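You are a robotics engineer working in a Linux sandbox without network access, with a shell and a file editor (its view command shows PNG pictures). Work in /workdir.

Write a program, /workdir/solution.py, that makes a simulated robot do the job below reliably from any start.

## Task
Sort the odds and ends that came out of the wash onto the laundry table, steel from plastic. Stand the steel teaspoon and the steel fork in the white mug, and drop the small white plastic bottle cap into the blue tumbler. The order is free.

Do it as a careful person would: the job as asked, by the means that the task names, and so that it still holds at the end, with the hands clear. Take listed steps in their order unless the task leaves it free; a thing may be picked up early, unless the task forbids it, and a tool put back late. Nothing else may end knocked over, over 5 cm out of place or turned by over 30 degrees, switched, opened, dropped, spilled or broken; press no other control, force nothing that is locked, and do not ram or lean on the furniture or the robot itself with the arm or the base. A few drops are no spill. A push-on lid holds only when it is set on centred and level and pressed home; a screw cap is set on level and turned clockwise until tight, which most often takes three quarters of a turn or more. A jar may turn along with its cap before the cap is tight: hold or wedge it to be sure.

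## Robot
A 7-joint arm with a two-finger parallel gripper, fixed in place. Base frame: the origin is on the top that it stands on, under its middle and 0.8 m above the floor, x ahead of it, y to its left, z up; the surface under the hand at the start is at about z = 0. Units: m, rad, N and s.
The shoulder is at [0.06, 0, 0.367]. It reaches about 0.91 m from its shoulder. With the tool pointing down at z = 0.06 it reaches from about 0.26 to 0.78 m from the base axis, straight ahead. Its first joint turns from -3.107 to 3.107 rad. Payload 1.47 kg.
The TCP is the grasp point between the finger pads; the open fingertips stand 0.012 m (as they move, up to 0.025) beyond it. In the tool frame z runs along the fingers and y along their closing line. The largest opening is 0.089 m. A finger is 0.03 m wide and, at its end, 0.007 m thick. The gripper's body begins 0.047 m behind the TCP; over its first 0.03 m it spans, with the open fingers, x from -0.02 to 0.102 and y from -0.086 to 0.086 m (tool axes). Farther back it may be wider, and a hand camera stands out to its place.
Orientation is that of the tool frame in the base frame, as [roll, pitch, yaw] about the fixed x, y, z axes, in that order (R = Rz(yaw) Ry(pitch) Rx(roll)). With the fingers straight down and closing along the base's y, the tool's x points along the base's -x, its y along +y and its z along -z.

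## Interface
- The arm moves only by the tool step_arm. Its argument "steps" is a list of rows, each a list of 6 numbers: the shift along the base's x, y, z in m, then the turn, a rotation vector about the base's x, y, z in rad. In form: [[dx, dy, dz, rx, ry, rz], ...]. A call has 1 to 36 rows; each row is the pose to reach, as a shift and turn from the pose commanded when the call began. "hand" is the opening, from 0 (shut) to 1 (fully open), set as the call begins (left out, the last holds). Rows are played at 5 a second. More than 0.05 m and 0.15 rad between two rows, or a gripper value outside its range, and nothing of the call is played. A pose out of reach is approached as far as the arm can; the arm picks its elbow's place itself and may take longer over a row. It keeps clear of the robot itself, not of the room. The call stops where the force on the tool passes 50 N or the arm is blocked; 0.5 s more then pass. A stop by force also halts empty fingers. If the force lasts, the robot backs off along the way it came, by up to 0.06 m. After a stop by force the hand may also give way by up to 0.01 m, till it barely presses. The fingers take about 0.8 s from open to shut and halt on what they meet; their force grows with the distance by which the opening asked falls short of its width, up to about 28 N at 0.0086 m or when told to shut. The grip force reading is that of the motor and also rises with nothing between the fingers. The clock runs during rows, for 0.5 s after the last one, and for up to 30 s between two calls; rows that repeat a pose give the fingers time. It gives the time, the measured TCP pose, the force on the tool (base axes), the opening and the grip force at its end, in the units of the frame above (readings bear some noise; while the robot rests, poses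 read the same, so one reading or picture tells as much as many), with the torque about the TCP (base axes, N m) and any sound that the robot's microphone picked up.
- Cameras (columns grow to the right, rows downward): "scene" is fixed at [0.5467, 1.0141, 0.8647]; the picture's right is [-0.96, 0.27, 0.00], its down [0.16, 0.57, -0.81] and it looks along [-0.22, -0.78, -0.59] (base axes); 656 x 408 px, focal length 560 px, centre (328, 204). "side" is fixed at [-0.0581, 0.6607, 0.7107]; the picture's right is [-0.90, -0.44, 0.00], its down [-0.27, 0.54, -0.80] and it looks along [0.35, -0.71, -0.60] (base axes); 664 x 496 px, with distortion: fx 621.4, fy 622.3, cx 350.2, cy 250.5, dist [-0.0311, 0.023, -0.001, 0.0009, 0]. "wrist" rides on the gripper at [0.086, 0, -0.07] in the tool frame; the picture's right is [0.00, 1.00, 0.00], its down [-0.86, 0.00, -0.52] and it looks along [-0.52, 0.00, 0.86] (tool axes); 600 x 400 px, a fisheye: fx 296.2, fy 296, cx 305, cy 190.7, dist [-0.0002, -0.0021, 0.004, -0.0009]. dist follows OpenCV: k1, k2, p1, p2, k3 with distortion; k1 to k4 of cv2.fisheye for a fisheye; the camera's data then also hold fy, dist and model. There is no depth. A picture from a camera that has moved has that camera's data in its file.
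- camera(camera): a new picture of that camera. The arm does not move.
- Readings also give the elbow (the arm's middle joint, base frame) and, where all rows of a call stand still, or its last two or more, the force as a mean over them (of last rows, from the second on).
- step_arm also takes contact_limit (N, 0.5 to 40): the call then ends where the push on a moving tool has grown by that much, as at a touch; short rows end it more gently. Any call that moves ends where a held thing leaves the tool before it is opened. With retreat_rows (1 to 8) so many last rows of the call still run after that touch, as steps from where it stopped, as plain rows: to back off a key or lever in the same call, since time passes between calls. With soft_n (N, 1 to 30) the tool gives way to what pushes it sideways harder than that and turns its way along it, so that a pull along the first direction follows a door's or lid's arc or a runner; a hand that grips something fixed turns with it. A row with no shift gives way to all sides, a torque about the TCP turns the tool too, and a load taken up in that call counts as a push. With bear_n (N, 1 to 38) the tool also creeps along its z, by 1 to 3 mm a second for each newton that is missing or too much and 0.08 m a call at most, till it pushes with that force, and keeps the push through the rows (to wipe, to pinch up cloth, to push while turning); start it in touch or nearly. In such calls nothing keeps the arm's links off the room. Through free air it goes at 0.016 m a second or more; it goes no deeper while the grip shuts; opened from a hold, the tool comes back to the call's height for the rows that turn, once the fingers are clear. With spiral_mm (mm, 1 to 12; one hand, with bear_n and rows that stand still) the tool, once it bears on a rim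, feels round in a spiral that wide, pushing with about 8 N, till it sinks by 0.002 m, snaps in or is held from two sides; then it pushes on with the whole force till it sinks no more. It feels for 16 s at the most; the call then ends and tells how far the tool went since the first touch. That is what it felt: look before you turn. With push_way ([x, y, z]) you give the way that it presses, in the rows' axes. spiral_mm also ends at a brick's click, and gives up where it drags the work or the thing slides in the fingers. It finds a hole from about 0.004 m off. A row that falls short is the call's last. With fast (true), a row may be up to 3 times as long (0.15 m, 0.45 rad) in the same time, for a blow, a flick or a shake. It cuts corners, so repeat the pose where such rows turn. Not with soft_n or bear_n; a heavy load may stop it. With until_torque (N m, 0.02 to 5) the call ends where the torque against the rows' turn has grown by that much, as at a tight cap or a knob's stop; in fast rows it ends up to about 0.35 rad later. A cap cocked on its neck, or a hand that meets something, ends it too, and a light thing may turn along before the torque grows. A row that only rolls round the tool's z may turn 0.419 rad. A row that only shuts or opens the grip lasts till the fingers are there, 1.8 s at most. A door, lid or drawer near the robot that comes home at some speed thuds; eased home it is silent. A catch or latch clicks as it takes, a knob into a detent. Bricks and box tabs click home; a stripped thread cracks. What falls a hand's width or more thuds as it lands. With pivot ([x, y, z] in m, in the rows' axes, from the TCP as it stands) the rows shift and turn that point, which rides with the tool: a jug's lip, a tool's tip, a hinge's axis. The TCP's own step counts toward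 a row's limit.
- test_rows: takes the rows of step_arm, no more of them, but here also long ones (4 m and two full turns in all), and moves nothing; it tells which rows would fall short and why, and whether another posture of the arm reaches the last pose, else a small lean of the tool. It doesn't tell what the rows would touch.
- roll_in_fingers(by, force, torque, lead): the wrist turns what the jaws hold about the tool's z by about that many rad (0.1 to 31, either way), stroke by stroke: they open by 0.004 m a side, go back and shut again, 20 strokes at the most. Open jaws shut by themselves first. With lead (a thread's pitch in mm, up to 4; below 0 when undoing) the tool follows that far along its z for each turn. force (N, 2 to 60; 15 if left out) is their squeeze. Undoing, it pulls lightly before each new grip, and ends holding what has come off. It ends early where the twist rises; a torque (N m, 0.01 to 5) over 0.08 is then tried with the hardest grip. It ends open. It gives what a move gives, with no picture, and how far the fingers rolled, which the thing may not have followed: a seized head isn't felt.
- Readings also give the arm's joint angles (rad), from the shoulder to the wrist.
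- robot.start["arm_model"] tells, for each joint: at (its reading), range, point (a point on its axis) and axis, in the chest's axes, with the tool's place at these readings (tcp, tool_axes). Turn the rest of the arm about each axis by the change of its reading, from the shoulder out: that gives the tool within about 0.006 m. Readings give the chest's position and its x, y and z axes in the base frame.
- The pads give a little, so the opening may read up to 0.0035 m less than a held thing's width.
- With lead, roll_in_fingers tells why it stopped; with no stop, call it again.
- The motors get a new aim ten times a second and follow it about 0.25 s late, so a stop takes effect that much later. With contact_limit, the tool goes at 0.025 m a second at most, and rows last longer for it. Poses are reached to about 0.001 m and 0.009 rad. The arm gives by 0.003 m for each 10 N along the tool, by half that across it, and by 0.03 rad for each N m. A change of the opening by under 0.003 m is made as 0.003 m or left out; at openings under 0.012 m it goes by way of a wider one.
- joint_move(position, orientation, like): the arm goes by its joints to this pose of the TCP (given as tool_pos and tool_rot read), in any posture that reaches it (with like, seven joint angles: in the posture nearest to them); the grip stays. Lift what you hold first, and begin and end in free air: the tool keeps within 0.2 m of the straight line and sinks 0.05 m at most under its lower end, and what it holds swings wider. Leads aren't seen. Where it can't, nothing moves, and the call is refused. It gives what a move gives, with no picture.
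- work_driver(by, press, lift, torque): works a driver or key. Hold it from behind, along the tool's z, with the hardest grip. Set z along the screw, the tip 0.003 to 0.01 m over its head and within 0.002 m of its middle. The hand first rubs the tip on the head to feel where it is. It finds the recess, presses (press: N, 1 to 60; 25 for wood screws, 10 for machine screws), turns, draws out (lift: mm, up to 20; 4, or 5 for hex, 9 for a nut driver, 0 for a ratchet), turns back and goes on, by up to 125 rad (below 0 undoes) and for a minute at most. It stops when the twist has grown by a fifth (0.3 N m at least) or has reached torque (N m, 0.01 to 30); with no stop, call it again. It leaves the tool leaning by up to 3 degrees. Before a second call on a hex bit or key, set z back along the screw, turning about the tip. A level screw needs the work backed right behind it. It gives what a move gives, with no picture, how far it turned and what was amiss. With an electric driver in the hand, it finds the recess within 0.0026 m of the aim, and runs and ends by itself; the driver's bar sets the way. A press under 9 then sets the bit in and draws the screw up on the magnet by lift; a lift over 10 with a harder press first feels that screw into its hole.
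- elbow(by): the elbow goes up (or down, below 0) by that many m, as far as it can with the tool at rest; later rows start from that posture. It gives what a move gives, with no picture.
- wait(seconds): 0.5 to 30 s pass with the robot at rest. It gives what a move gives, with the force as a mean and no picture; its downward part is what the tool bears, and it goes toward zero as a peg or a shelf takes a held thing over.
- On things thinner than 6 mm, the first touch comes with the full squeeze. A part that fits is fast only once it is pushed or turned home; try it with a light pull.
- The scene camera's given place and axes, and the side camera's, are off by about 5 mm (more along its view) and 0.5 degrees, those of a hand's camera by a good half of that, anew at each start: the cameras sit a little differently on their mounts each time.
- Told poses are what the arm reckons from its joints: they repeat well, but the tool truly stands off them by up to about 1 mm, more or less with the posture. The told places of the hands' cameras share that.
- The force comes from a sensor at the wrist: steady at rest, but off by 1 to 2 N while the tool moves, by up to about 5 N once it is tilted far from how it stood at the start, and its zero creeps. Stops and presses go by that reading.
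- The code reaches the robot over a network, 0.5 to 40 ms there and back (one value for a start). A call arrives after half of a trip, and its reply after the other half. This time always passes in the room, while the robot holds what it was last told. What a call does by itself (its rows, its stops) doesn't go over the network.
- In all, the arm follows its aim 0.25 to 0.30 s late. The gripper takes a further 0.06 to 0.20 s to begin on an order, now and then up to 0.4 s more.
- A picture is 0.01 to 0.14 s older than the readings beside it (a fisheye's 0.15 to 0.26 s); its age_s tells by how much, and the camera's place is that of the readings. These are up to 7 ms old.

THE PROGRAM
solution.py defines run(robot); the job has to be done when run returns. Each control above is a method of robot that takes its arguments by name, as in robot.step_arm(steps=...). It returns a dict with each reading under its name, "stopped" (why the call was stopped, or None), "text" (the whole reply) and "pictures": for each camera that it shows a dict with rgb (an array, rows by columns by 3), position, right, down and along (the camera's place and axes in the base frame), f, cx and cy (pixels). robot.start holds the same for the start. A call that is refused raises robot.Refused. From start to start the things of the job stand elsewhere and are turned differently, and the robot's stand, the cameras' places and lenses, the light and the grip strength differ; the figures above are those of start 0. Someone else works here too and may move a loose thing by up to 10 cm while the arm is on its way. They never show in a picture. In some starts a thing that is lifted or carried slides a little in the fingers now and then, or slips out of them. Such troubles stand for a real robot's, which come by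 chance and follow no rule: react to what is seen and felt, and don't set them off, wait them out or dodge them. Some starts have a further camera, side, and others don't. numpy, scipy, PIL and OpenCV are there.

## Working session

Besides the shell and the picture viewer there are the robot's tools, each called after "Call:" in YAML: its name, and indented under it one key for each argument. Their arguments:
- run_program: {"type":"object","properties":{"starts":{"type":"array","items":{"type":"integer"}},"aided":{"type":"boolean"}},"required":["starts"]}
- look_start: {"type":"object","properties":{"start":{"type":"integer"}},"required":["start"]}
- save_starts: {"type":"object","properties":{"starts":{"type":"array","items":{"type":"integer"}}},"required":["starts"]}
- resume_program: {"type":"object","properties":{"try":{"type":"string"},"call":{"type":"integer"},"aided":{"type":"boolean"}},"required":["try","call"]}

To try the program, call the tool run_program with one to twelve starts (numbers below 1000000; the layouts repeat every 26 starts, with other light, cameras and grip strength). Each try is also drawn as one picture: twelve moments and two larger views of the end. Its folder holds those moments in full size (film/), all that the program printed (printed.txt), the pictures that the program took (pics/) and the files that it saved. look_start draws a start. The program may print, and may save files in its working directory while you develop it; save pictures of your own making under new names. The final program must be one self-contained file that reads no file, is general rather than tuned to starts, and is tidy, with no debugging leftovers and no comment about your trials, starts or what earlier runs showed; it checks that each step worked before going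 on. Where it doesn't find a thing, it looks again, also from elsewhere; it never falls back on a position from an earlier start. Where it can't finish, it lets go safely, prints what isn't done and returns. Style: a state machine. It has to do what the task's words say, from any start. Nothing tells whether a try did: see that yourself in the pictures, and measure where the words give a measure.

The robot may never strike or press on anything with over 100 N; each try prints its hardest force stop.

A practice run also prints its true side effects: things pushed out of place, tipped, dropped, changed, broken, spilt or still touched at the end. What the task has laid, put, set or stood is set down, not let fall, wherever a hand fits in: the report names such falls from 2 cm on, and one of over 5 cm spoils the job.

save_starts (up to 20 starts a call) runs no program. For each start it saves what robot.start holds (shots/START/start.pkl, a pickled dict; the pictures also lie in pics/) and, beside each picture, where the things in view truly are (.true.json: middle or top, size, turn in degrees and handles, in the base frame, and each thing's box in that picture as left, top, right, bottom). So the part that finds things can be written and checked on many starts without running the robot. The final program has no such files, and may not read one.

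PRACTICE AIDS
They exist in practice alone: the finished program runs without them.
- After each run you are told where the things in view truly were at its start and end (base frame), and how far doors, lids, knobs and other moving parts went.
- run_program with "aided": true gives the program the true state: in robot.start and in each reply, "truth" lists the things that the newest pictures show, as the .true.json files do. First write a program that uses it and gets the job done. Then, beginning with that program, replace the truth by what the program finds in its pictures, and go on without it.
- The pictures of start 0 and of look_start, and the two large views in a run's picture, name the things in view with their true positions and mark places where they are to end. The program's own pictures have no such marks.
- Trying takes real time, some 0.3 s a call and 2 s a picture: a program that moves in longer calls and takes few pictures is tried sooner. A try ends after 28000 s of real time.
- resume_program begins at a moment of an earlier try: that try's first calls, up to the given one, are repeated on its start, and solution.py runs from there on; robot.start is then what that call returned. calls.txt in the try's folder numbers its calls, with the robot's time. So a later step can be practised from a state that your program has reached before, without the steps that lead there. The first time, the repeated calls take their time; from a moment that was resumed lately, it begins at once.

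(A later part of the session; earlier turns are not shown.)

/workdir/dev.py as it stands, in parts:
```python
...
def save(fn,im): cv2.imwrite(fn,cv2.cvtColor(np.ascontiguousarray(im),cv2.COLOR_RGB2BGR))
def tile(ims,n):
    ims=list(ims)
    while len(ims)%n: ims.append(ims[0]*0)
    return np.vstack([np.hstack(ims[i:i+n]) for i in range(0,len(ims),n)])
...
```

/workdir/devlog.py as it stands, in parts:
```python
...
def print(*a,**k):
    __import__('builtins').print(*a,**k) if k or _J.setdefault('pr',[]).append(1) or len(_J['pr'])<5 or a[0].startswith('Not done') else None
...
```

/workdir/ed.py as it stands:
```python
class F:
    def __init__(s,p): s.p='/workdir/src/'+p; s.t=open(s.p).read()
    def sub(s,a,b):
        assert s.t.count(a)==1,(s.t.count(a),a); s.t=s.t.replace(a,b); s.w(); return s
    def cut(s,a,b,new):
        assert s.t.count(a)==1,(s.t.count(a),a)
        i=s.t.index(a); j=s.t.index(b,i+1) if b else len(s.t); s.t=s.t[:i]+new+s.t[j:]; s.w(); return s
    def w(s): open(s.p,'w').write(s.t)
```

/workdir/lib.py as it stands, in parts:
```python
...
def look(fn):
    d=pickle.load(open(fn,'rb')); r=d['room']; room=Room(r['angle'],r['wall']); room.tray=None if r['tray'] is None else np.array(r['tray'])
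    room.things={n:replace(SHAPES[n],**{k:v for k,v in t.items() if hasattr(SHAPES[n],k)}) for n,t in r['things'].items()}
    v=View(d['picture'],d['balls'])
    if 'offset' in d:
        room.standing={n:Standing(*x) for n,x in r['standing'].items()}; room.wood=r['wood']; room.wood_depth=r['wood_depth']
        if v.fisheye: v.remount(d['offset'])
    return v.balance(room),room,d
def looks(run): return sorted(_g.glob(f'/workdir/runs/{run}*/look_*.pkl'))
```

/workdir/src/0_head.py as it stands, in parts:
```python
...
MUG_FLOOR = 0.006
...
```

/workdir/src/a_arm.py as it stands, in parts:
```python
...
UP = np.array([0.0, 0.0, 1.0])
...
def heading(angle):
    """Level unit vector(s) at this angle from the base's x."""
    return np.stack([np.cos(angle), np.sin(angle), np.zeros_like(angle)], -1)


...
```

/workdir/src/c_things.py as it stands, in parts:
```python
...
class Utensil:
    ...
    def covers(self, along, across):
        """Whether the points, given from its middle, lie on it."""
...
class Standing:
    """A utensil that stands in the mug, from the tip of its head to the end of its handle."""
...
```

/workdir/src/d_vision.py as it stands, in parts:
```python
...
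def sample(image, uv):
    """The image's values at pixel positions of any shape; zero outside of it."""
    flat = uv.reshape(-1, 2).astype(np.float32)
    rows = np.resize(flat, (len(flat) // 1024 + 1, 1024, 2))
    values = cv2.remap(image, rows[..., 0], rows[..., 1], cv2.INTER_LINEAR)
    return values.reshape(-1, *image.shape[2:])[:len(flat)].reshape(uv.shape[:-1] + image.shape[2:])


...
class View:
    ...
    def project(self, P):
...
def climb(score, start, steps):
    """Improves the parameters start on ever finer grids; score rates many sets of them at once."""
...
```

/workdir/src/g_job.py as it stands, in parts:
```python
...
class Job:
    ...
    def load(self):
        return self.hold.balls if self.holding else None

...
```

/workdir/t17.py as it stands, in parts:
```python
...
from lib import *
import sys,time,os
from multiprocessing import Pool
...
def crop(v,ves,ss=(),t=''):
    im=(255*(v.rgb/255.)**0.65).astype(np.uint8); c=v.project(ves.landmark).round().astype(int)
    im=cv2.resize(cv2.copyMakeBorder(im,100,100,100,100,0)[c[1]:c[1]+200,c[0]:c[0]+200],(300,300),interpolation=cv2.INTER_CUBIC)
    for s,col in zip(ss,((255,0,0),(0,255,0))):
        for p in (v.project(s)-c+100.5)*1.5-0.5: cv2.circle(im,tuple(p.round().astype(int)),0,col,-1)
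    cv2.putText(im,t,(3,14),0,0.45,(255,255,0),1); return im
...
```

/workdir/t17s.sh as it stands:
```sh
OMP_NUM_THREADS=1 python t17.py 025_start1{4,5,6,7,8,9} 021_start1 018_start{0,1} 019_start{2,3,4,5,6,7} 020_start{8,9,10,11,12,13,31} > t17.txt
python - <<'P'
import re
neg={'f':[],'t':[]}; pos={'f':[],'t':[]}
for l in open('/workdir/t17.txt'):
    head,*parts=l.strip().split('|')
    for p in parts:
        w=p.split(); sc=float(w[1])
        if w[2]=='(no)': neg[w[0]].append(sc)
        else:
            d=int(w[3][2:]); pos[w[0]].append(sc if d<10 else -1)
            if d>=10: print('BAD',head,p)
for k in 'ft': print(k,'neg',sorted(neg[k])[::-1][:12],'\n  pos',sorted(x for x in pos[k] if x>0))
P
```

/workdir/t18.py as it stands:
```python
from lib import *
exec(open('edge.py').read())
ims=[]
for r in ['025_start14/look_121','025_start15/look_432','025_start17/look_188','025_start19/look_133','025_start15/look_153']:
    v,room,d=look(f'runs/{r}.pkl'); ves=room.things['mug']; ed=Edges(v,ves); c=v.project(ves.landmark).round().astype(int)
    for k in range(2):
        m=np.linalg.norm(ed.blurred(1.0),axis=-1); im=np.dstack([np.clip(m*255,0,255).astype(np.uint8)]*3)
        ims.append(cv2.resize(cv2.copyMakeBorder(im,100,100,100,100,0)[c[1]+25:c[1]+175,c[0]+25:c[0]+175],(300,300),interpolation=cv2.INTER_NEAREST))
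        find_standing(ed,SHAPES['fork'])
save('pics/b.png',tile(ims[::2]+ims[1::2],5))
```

View /workdir/pics/b.png

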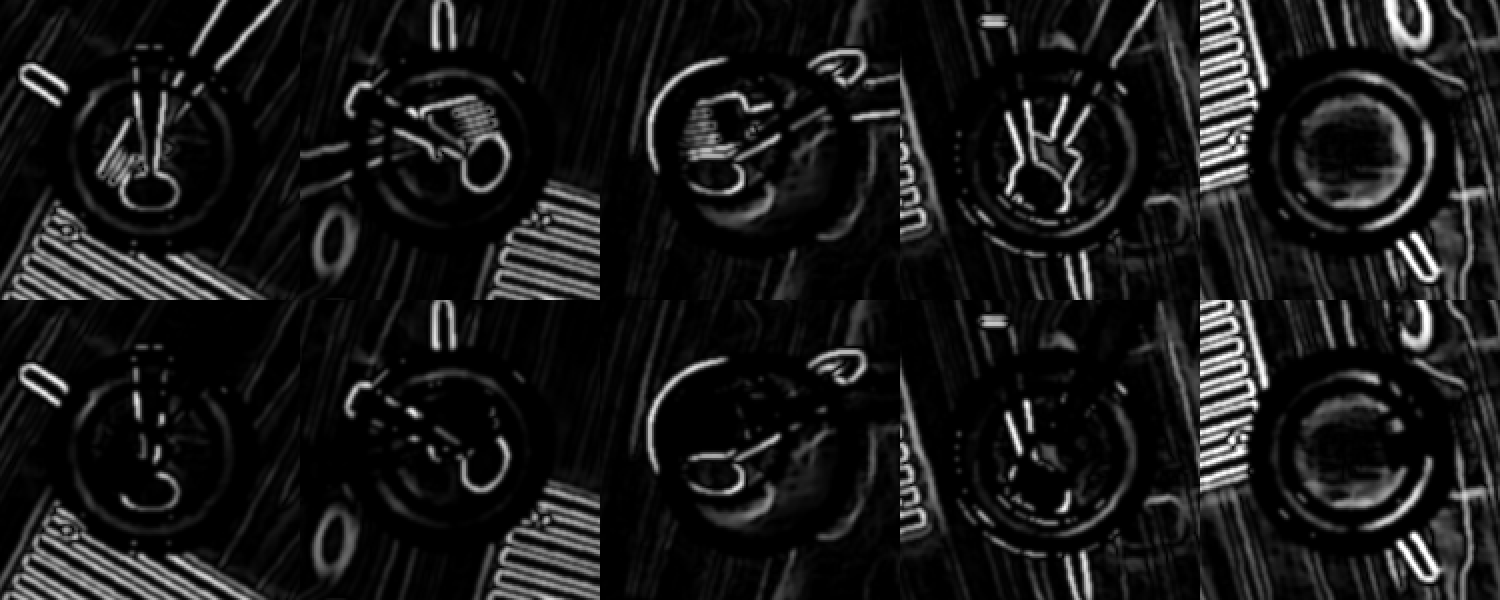

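```bash
cd /workdir && cat > edge.py <<'E'
class Edges:
    """The edges that a view shows in and round the mug, less the mug's own: how clear each is and how it runs.

    An edge's normal is kept as a squared complex number, so that it counts alike whichever side is the lighter."""

    def __init__(self, view, mug):
        self.view, self.mug = view, mug
        log = np.log(view.rgb.astype(np.float32) + 12)
        fine = cv2.GaussianBlur(log, (0, 0), 0.9) - 0.7 * cv2.GaussianBlur(log, (0, 0), 2.5)
        field = ((cv2.Sobel(fine, -1, 1, 0) + 1j * cv2.Sobel(fine, -1, 0, 1)) ** 2).sum(-1)
        size = np.abs(field)
        crest = size >= 0.5 * cv2.dilate(size, np.ones((3, 3)))
        self.field = field * view.open * crest / (size + GR * np.percentile(size[view.open > 0], 30) + C0)
        ring = heading(np.arange(48) * np.pi / 24)
        floor, inner, outer = (view.project(mug.grip_spot + z * UP + radius * ring) for radius, z in (
            (mug.foot - 0.0035, MUG_FLOOR), (mug.rim - 0.004, mug.height), (mug.rim, mug.height)))
        for circle in (floor, inner, outer):
            self.strike_out(circle, 5)
        self.mouth = cv2.fillConvexPoly(np.zeros_like(view.open), outer.round().astype(np.int32), 1)
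        self.breadth = np.ptp(outer, axis=0).max()

    @staticmethod
    def normals(uv):
        return (np.roll(uv, 1, -2) - np.roll(uv, -1, -2)) @ (0.5j, -0.5) + 1e-9

    def strike_out(self, uv, width=3):
        """Leaves the edges that run along this closed row of pixels out of further matches."""
        ways, corners = np.zeros(self.field.shape), uv.round().astype(int).tolist()
        for a, b, way in zip(corners, corners[1:] + corners, np.angle(self.normals(uv)) + 2 * np.pi):
            cv2.line(ways, a, b, way, width)
        self.field[(ways > 0) & (np.cos(np.angle(self.field) - 2 * ways) > 0.6)] = 0

    def blurred(self, blur):
        return cv2.GaussianBlur(np.dstack([self.field.real, self.field.imag]), (0, 0), blur) * np.hypot(1, blur)

    def match(self, field, uv):
        """How well each closed row of pixels runs along edges, both as a whole and within the mouth, from 0 to 1."""
        normal = self.normals(uv)
        length = np.abs(normal)
        fit = np.minimum(1, (sample(field, uv) @ (1, -1j) * (normal / length) ** 2).real)
        means = [(fit * weight).sum(1) / np.maximum(weight.sum(1), least * self.breadth)
                 for weight, least in ((length, 2.1), (length * sample(self.mouth, uv), 1.4))]
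        return np.sqrt(np.maximum(means, 0).prod(0))

import os
GR=float(os.environ.get('GR',4)); C0=float(os.environ.get('C0',0.005))
def contour(shape, cell=0.0005):
    """Points round a utensil's outline: how far each is from its tip, and to its side."""
    back, across = np.meshgrid(np.arange(-0.002, shape.length + 0.002, cell), np.arange(-0.015, 0.0151, cell))
    on = shape.covers(shape.length / 2 - back, across).astype(np.uint8)
    columns, rows = max(cv2.findContours(on, cv2.RETR_EXTERNAL, cv2.CHAIN_APPROX_NONE)[0], key=len)[::6, 0].T
    return back[rows, columns], across[rows, columns]


def find_standing(edges, shape):
    """The best fit of a utensil that stands in the mug, and its score. Its outline is then struck out."""
    mug, (back, across) = edges.mug, contour(shape)
    depth = mug.height - MUG_FLOOR

    def axis(x):
        """Foot and way up for rows of (x, y, way, lean, roll)."""
        lean = x[:, 3:4]
        return np.c_[x[:, :2], np.full(len(x), MUG_FLOOR)], heading(x[:, 2]) * np.sin(lean) + UP * np.cos(lean)

    def outline(x):
        (foot, up), level = axis(x), heading(x[:, 2] + np.pi / 2)
        side = level * np.cos(x[:, 4:]) + np.cross(up, level) * np.sin(x[:, 4:])
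        return edges.view.project(foot[:, None] + up[:, None] * back[:, None] + side[:, None] * across[:, None])

    def score(field, x, _=None):
        at_rim = x[:, :2] + heading(x[:, 2])[:, :2] * np.tan(x[:, 3:4]) * depth
        rest, foot = np.linalg.norm([at_rim - mug.at, x[:, :2] - mug.at], axis=-1)
        return (edges.match(field, outline(x)) - 50 * np.maximum(0, np.maximum(rest, foot) - mug.foot + 0.002)
                - 8 * np.maximum(0, 0.028 - rest) - 0.5 * np.maximum(0, 0.42 - x[:, 3]) - 0.1 * np.abs(x[:, 4]))

    feet = np.vstack([r * heading(np.arange(0, 2 * np.pi, 0.006 / r)) for r in (0.005, 0.012, 0.019, 0.025, 0.031)])
    rim = np.vstack([r * heading(np.radians(np.arange(0, 360, 6))) for r in (0.029, 0.035)])
    foot, rest = (x.reshape(-1, 3) for x in np.broadcast_arrays(feet[:, None], rim))
    trials = np.c_[foot[:, :2] + mug.at, np.arctan2(*(rest - foot).T[1::-1]),
                   np.arctan2(np.linalg.norm(rest - foot, axis=1), depth), np.zeros(len(foot))]
    rough, fine = (partial(score, edges.blurred(blur)) for blur in (2.0, 1.0))
    steps = np.outer((1, 1, 0.5, 0.5), (0.002, 0.002, 0.03, 0.02, 0.2))
    x, value = max((climb(fine, start, steps) for start in trials[np.argsort(-rough(trials))[:40]]),
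                   key=lambda fit: fit[1])
    edges.strike_out(outline(x[None])[0])
    foot, up = (v[0] for v in axis(x[None]))
    return Standing(foot, foot + shape.length * up), value, outline(x[None])[0]
E
sed -i 's/(v.project(s)-c+100.5)/(s-c+100.5)/' t17.py; python t18.py; for c in 0.004 0.015; do echo C0=$c; C0=$c bash t17s.sh; done
```

```text
C0=0.004
BAD 025_17/188 f+t   f 0.47 14/34 d=15 
BAD 018_0/192 f+t   t 0.21 28/36 d=10
BAD 020_8/119 f+t   f 0.18 30/0 d=33 
BAD 020_12/228 f+t   t 0.13 28/0 d=47
BAD 020_13/140 f+t   t 0.09 31/36 d=12
f neg [0.27, 0.24, 0.23, 0.21, 0.21, 0.2, 0.2, 0.19, 0.19, 0.19, 0.18, 0.18] 
  pos [0.28, 0.29, 0.35, 0.35, 0.36, 0.36, 0.4, 0.41, 0.43, 0.45, 0.47, 0.48, 0.49, 0.49, 0.49, 0.5, 0.5, 0.52, 0.52, 0.53, 0.55, 0.56, 0.56, 0.56, 0.58, 0.59, 0.63]
t neg [0.21, 0.17, 0.16, 0.16, 0.16, 0.15, 0.15, 0.14, 0.13, 0.13, 0.12, 0.12] 
  pos [0.15, 0.22, 0.29, 0.29, 0.31, 0.31, 0.32, 0.33, 0.37, 0.38, 0.39, 0.41, 0.41, 0.41, 0.42, 0.42, 0.42, 0.43, 0.44, 0.46, 0.5, 0.51, 0.52, 0.54, 0.55, 0.55, 0.55, 0.56, 0.56, 0.57, 0.57, 0.58, 0.59, 0.59]
C0=0.015
BAD 025_17/188 f+t   f 0.46 14/34 d=15 
BAD 018_0/192 f+t   t 0.20 28/36 d=10
BAD 020_8/119 f+t   f 0.16 24/0 d=53 
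BAD 020_12/228 f+t   t 0.13 28/0 d=47
BAD 020_13/140 f+t   t 0.08 31/36 d=12
f neg [0.27, 0.23, 0.22, 0.21, 0.2, 0.2, 0.2, 0.19, 0.19, 0.19, 0.18, 0.18] 
  pos [0.28, 0.29, 0.34, 0.35, 0.35, 0.36, 0.4, 0.4, 0.43, 0.45, 0.46, 0.47, 0.48, 0.48, 0.48, 0.49, 0.49, 0.51, 0.51, 0.52, 0.54, 0.55, 0.56, 0.56, 0.58, 0.59, 0.62]
t neg [0.19, 0.15, 0.15, 0.15, 0.14, 0.13, 0.13, 0.12, 0.12, 0.12, 0.11, 0.11] 
  pos [0.14, 0.21, 0.28, 0.28, 0.3, 0.31, 0.32, 0.33, 0.37, 0.37, 0.38, 0.4, 0.4, 0.4, 0.41, 0.42, 0.42, 0.42, 0.44, 0.44, 0.49, 0.51, 0.51, 0.53, 0.54, 0.54, 0.55, 0.55, 0.55, 0.56, 0.57, 0.57, 0.59, 0.59]
```

View /workdir/pics/b.png

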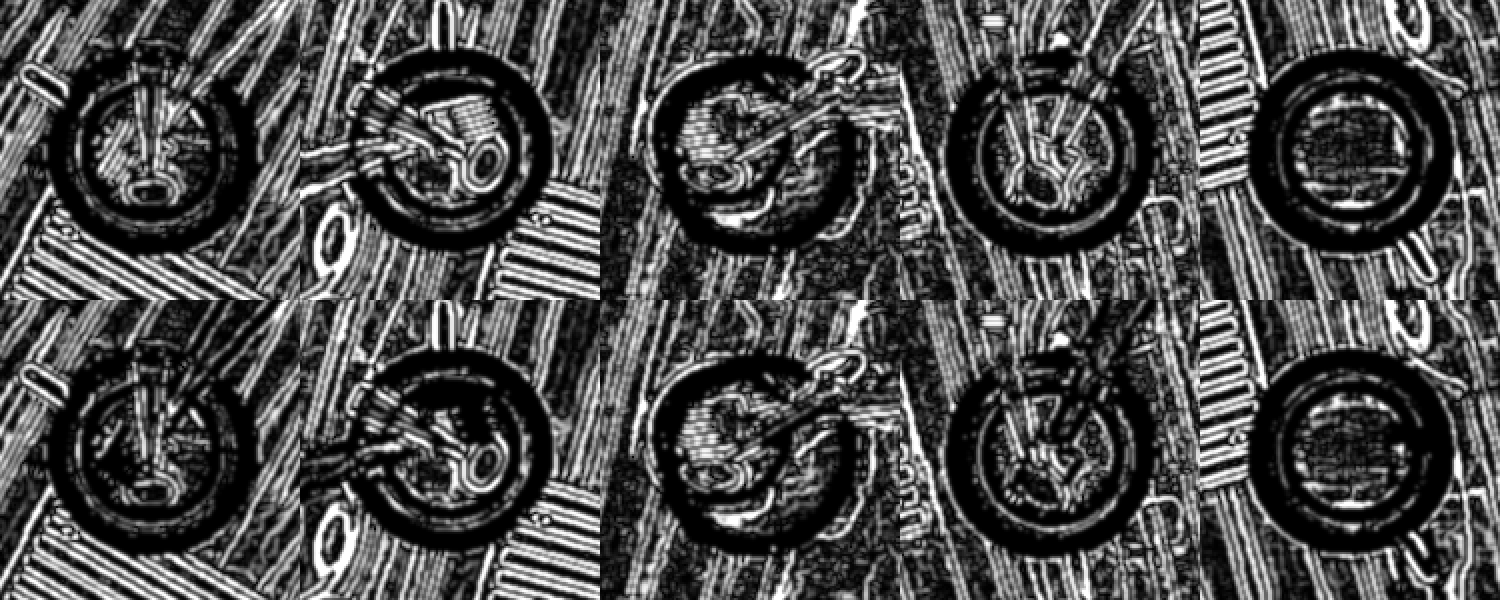

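```bash
cd /workdir && python - <<'E'
from ed import F
f=F('../edge.py')
f.sub('def match(self, field, uv):','def match(self, field, uv, size):')
f.sub('least * self.breadth)','least * size * self.breadth / (2 * self.mug.rim))')
f.sub('((length, 2.1), (length * sample(self.mouth, uv), 1.4))','((length, 1.4), (length * sample(self.mouth, uv), 0.9))')
f.sub('edges.match(field, outline(x))','edges.match(field, outline(x), shape.length)')
f.sub("- 0.7 * cv2.Gauss","- HP * cv2.Gauss")
f.sub("GR=float","HP=float(os.environ.get('HP',0.7)); GR=float")
E
for c in "0.7 0.08" "0.7 0.3" "0.4 0.3" "0 0.3"; do set -- $c; echo HP=$1 C0=$2; GR=2 HP=$1 C0=$2 bash t17s.sh | grep -v "020_8/119\|020_12/228" | cut -c1-110; done
```

```text
HP=0.7 C0=0.08
BAD 018_0/192 f+t   t 0.18 28/36 d=10
BAD 020_13/140 f+t   t 0.07 31/36 d=12
f neg [0.21, 0.2, 0.19, 0.18, 0.18, 0.18, 0.18, 0.17, 0.17, 0.17, 0.15, 0.15] 
  pos [0.26, 0.28, 0.33, 0.33, 0.33, 0.34, 0.38, 0.38, 0.4, 0.41, 0.42, 0.44, 0.45, 0.45, 0.46, 0.47, 0.47, 0.
t neg [0.15, 0.12, 0.11, 0.11, 0.11, 0.11, 0.1, 0.1, 0.09, 0.09, 0.09, 0.08] 
  pos [0.13, 0.2, 0.25, 0.26, 0.28, 0.3, 0.3, 0.34, 0.34, 0.34, 0.35, 0.36, 0.37, 0.37, 0.38, 0.39, 0.39, 0.39
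HP=0.7 C0=0.3
BAD 018_0/192 f+t   t 0.15 28/36 d=10
BAD 019_2/124 f+t   t 0.08 26/36 d=39
BAD 020_13/140 f+t   t 0.04 36/36 d=27
f neg [0.17, 0.17, 0.17, 0.16, 0.16, 0.16, 0.16, 0.15, 0.14, 0.14, 0.13, 0.12] 
  pos [0.22, 0.24, 0.27, 0.28, 0.28, 0.29, 0.34, 0.34, 0.35, 0.36, 0.38, 0.39, 0.4, 0.4, 0.41, 0.42, 0.43, 0.4
t neg [0.08, 0.08, 0.08, 0.07, 0.07, 0.07, 0.07, 0.07, 0.06, 0.06, 0.06, 0.05] 
  pos [0.12, 0.17, 0.19, 0.22, 0.24, 0.24, 0.25, 0.27, 0.28, 0.29, 0.29, 0.32, 0.33, 0.33, 0.33, 0.33, 0.33, 0
HP=0.4 C0=0.3
BAD 020_13/140 f+t   t 0.08 28/36 d=25
f neg [0.2, 0.2, 0.19, 0.18, 0.18, 0.17, 0.17, 0.17, 0.15, 0.15, 0.15, 0.15] 
  pos [0.25, 0.27, 0.29, 0.31, 0.32, 0.32, 0.37, 0.37, 0.38, 0.38, 0.41, 0.41, 0.42, 0.42, 0.45, 0.46, 0.46, 0
t neg [0.14, 0.12, 0.1, 0.1, 0.09, 0.08, 0.08, 0.07, 0.07, 0.07, 0.07, 0.07] 
  pos [0.12, 0.15, 0.19, 0.19, 0.24, 0.27, 0.28, 0.28, 0.3, 0.31, 0.32, 0.32, 0.35, 0.36, 0.36, 0.36, 0.37, 0.
HP=0 C0=0.3
BAD 020_13/140 f+t   t 0.15 32/36 d=27
f neg [0.23, 0.22, 0.21, 0.2, 0.2, 0.2, 0.2, 0.2, 0.19, 0.19, 0.19, 0.18] 
  pos [0.27, 0.3, 0.32, 0.34, 0.36, 0.36, 0.39, 0.4, 0.41, 0.43, 0.44, 0.45, 0.45, 0.46, 0.48, 0.48, 0.5, 0.5,
t neg [0.24, 0.19, 0.16, 0.15, 0.14, 0.13, 0.12, 0.12, 0.12, 0.11, 0.11, 0.11] 
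  pos [0.14, 0.16, 0.19, 0.22, 0.27, 0.3, 0.31, 0.32, 0.34, 0.36, 0.36, 0.37, 0.38, 0.39, 0.39, 0.39, 0.4, 0.4
```

```bash
cd /workdir && GR=2 HP=0.7 C0=0.08 bash t17s.sh >/dev/null; grep -E "^025|^020_10|^021" t17.txt; awk -F'|' '{split($2,a," "); if (a[3]=="(no)" && a[2]>0.16) print "NEG",$0; if (a[3]!="(no)" && a[2]<0.35) print "POS",$0}' t17.txt
```

```text
025_14/043     | f 0.10 (no) | t 0.11 (no)
025_14/082 f   | f 0.52 37/39 d=3 | t 0.10 (no)
025_14/121 f+t | f 0.38 35/36 d=3 | t 0.30 39/31 d=5
025_15/153     | f 0.11 (no) | t 0.09 (no)
025_15/210 f   | f 0.55 36/39 d=4 | t 0.09 (no)
025_15/432 f+t | f 0.41 35/37 d=3 | t 0.44 35/32 d=1
025_16/048     | f 0.06 (no) | t 0.07 (no)
025_16/080 f   | f 0.61 37/39 d=3 | t 0.11 (no)
025_16/119 f+t | f 0.44 37/38 d=1 | t 0.26 39/30 d=6
025_17/050     | f 0.15 (no) | t 0.15 (no)
025_17/109 f   | f 0.45 34/33 d=4 | t 0.12 (no)
025_17/188 f+t | f 0.40 32/34 d=4 | t 0.34 37/32 d=3
025_18/046     | f 0.10 (no) | t 0.11 (no)
025_18/152 f   | f 0.56 37/39 d=3 | t 0.11 (no)
025_18/192 f+t | f 0.42 33/36 d=4 | t 0.39 35/33 d=2
025_19/053     | f 0.12 (no) | t 0.09 (no)
025_19/109 f   | f 0.56 38/39 d=2 | t 0.10 (no)
025_19/133 f+t | f 0.33 36/39 d=4 | t 0.34 36/37 d=4
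021_1/068 t   | f 0.18 (no) | t 0.52 39/37 d=2
021_1/134 f+t | f 0.26 12/13 d=2 | t 0.50 37/37 d=1
020_10/180 f   | f 0.54 37/39 d=2 | t 0.08 (no)
020_10/218 f+t | f 0.33 35/37 d=2 | t 0.37 34/35 d=3
POS 025_19/133 f+t | f 0.33 36/39 d=4 | t 0.34 36/37 d=4
NEG 021_1/068 t   | f 0.18 (no) | t 0.52 39/37 d=2
POS 021_1/134 f+t | f 0.26 12/13 d=2 | t 0.50 37/37 d=1
NEG 018_1/078 t   | f 0.17 (no) | t 0.51 34/36 d=2
POS 018_1/129 f+t | f 0.33 21/23 d=3 | t 0.39 36/38 d=2
NEG 019_2/085 t   | f 0.20 (no) | t 0.57 37/35 d=1
NEG 019_3/113 t   | f 0.17 (no) | t 0.52 37/34 d=1
NEG 019_5/112 t   | f 0.18 (no) | t 0.49 37/36 d=1
NEG 019_6/142 t   | f 0.21 (no) | t 0.55 37/39 d=2
NEG 019_7/113 t   | f 0.19 (no) | t 0.55 37/35 d=2
POS 020_8/119 f+t | f 0.13 24/0 d=53 | t 0.40 26/24 d=1
NEG 020_9/079 t   | f 0.18 (no) | t 0.51 37/39 d=2
POS 020_10/218 f+t | f 0.33 35/37 d=2 | t 0.37 34/35 d=3
NEG 020_11/113 t   | f 0.18 (no) | t 0.54 34/34 d=2
POS 020_11/151 f+t | f 0.28 34/37 d=5 | t 0.37 37/36 d=2
NEG 020_12/115 t   | f 0.17 (no) | t 0.53 35/34 d=1
POS 020_31/141 f+t | f 0.34 36/38 d=5 | t 0.38 40/35 d=4
```

```bash
cd /workdir && cat > t19.py <<'E'
from lib import *
import sys
def crop(v,ves,t=''):
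    im=(255*(v.rgb/255.)**0.65).astype(np.uint8); c=v.project(ves.landmark).round().astype(int)
    im=cv2.resize(cv2.copyMakeBorder(im,60,60,60,60,0)[c[1]:c[1]+120,c[0]:c[0]+120],(150,150),interpolation=cv2.INTER_CUBIC)
    cv2.putText(im,t,(3,12),0,0.4,(255,255,0),1); return im
def shows_cap(view, tumbler):
    x, y = np.meshgrid(*[np.linspace(-0.024, 0.024, 25)] * 2)
    P = np.stack([x, y, np.full_like(x, 0.018)], -1)[np.hypot(x, y) < 0.024] + tumbler.grip_spot
    at_rim = view.position + (P - view.position) * (view.position[2] - tumbler.height) / (view.position[2] - 0.018)
    P = P[np.linalg.norm(at_rim[:, :2] - tumbler.at, axis=1) < tumbler.rim - 0.005]
    red = np.log(sample(view.smooth, view.project(P))[:, 0] + 6)
    return np.subtract(*np.percentile(red, (80, 10))), len(P)
ims={0:[],1:[]}; vals={0:[],1:[]}
for run in sorted(_g.glob('runs/0[12]*_start*')):
    if int(run[5:8])<18: continue
    done=set()
    for fn in sorted(_g.glob(run+'/look_*.pkl')):
        d=pickle.load(open(fn,'rb'))
        if d['name']!='cap' or d['state'] not in('aim','verify') or 'tumbler' not in d['room']['things'] or d['room']['things']['tumbler']['lying'] is not None: continue
        k=int(d['state']=='verify')
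        if k in done: continue
        done.add(k); v,room,d=look(fn); t=room.things['tumbler']; s,n=shows_cap(v,t); vals[k].append(round(float(s),2))
        ims[k].append(crop(v,t,f'{run[6:8]}_{run[14:]} {s:.2f} {n}'))
for k in (0,1): print(k,sorted(vals[k]))
save('pics/b.png',np.vstack([tile(ims[k][:24],8) for k in (0,1)]))
E
sed -i 's/^import sys/import sys,glob as _g/' t19.py; python t19.py
```

```text
0 [0.24, 0.29, 0.33, 0.34, 0.34, 0.35, 0.37, 0.38, 0.38, 0.38, 0.39, 0.39, 0.4, 0.4, 0.41, 0.43, 0.44, 0.47, 0.5, 0.51, 0.51]
1 [0.41, 1.12, 1.14, 1.17, 1.23, 1.28, 1.29, 1.32, 1.32, 1.33, 1.37, 1.4, 1.43, 1.45, 1.46, 1.47, 1.48, 1.6, 1.64, 1.7, 1.74]
```

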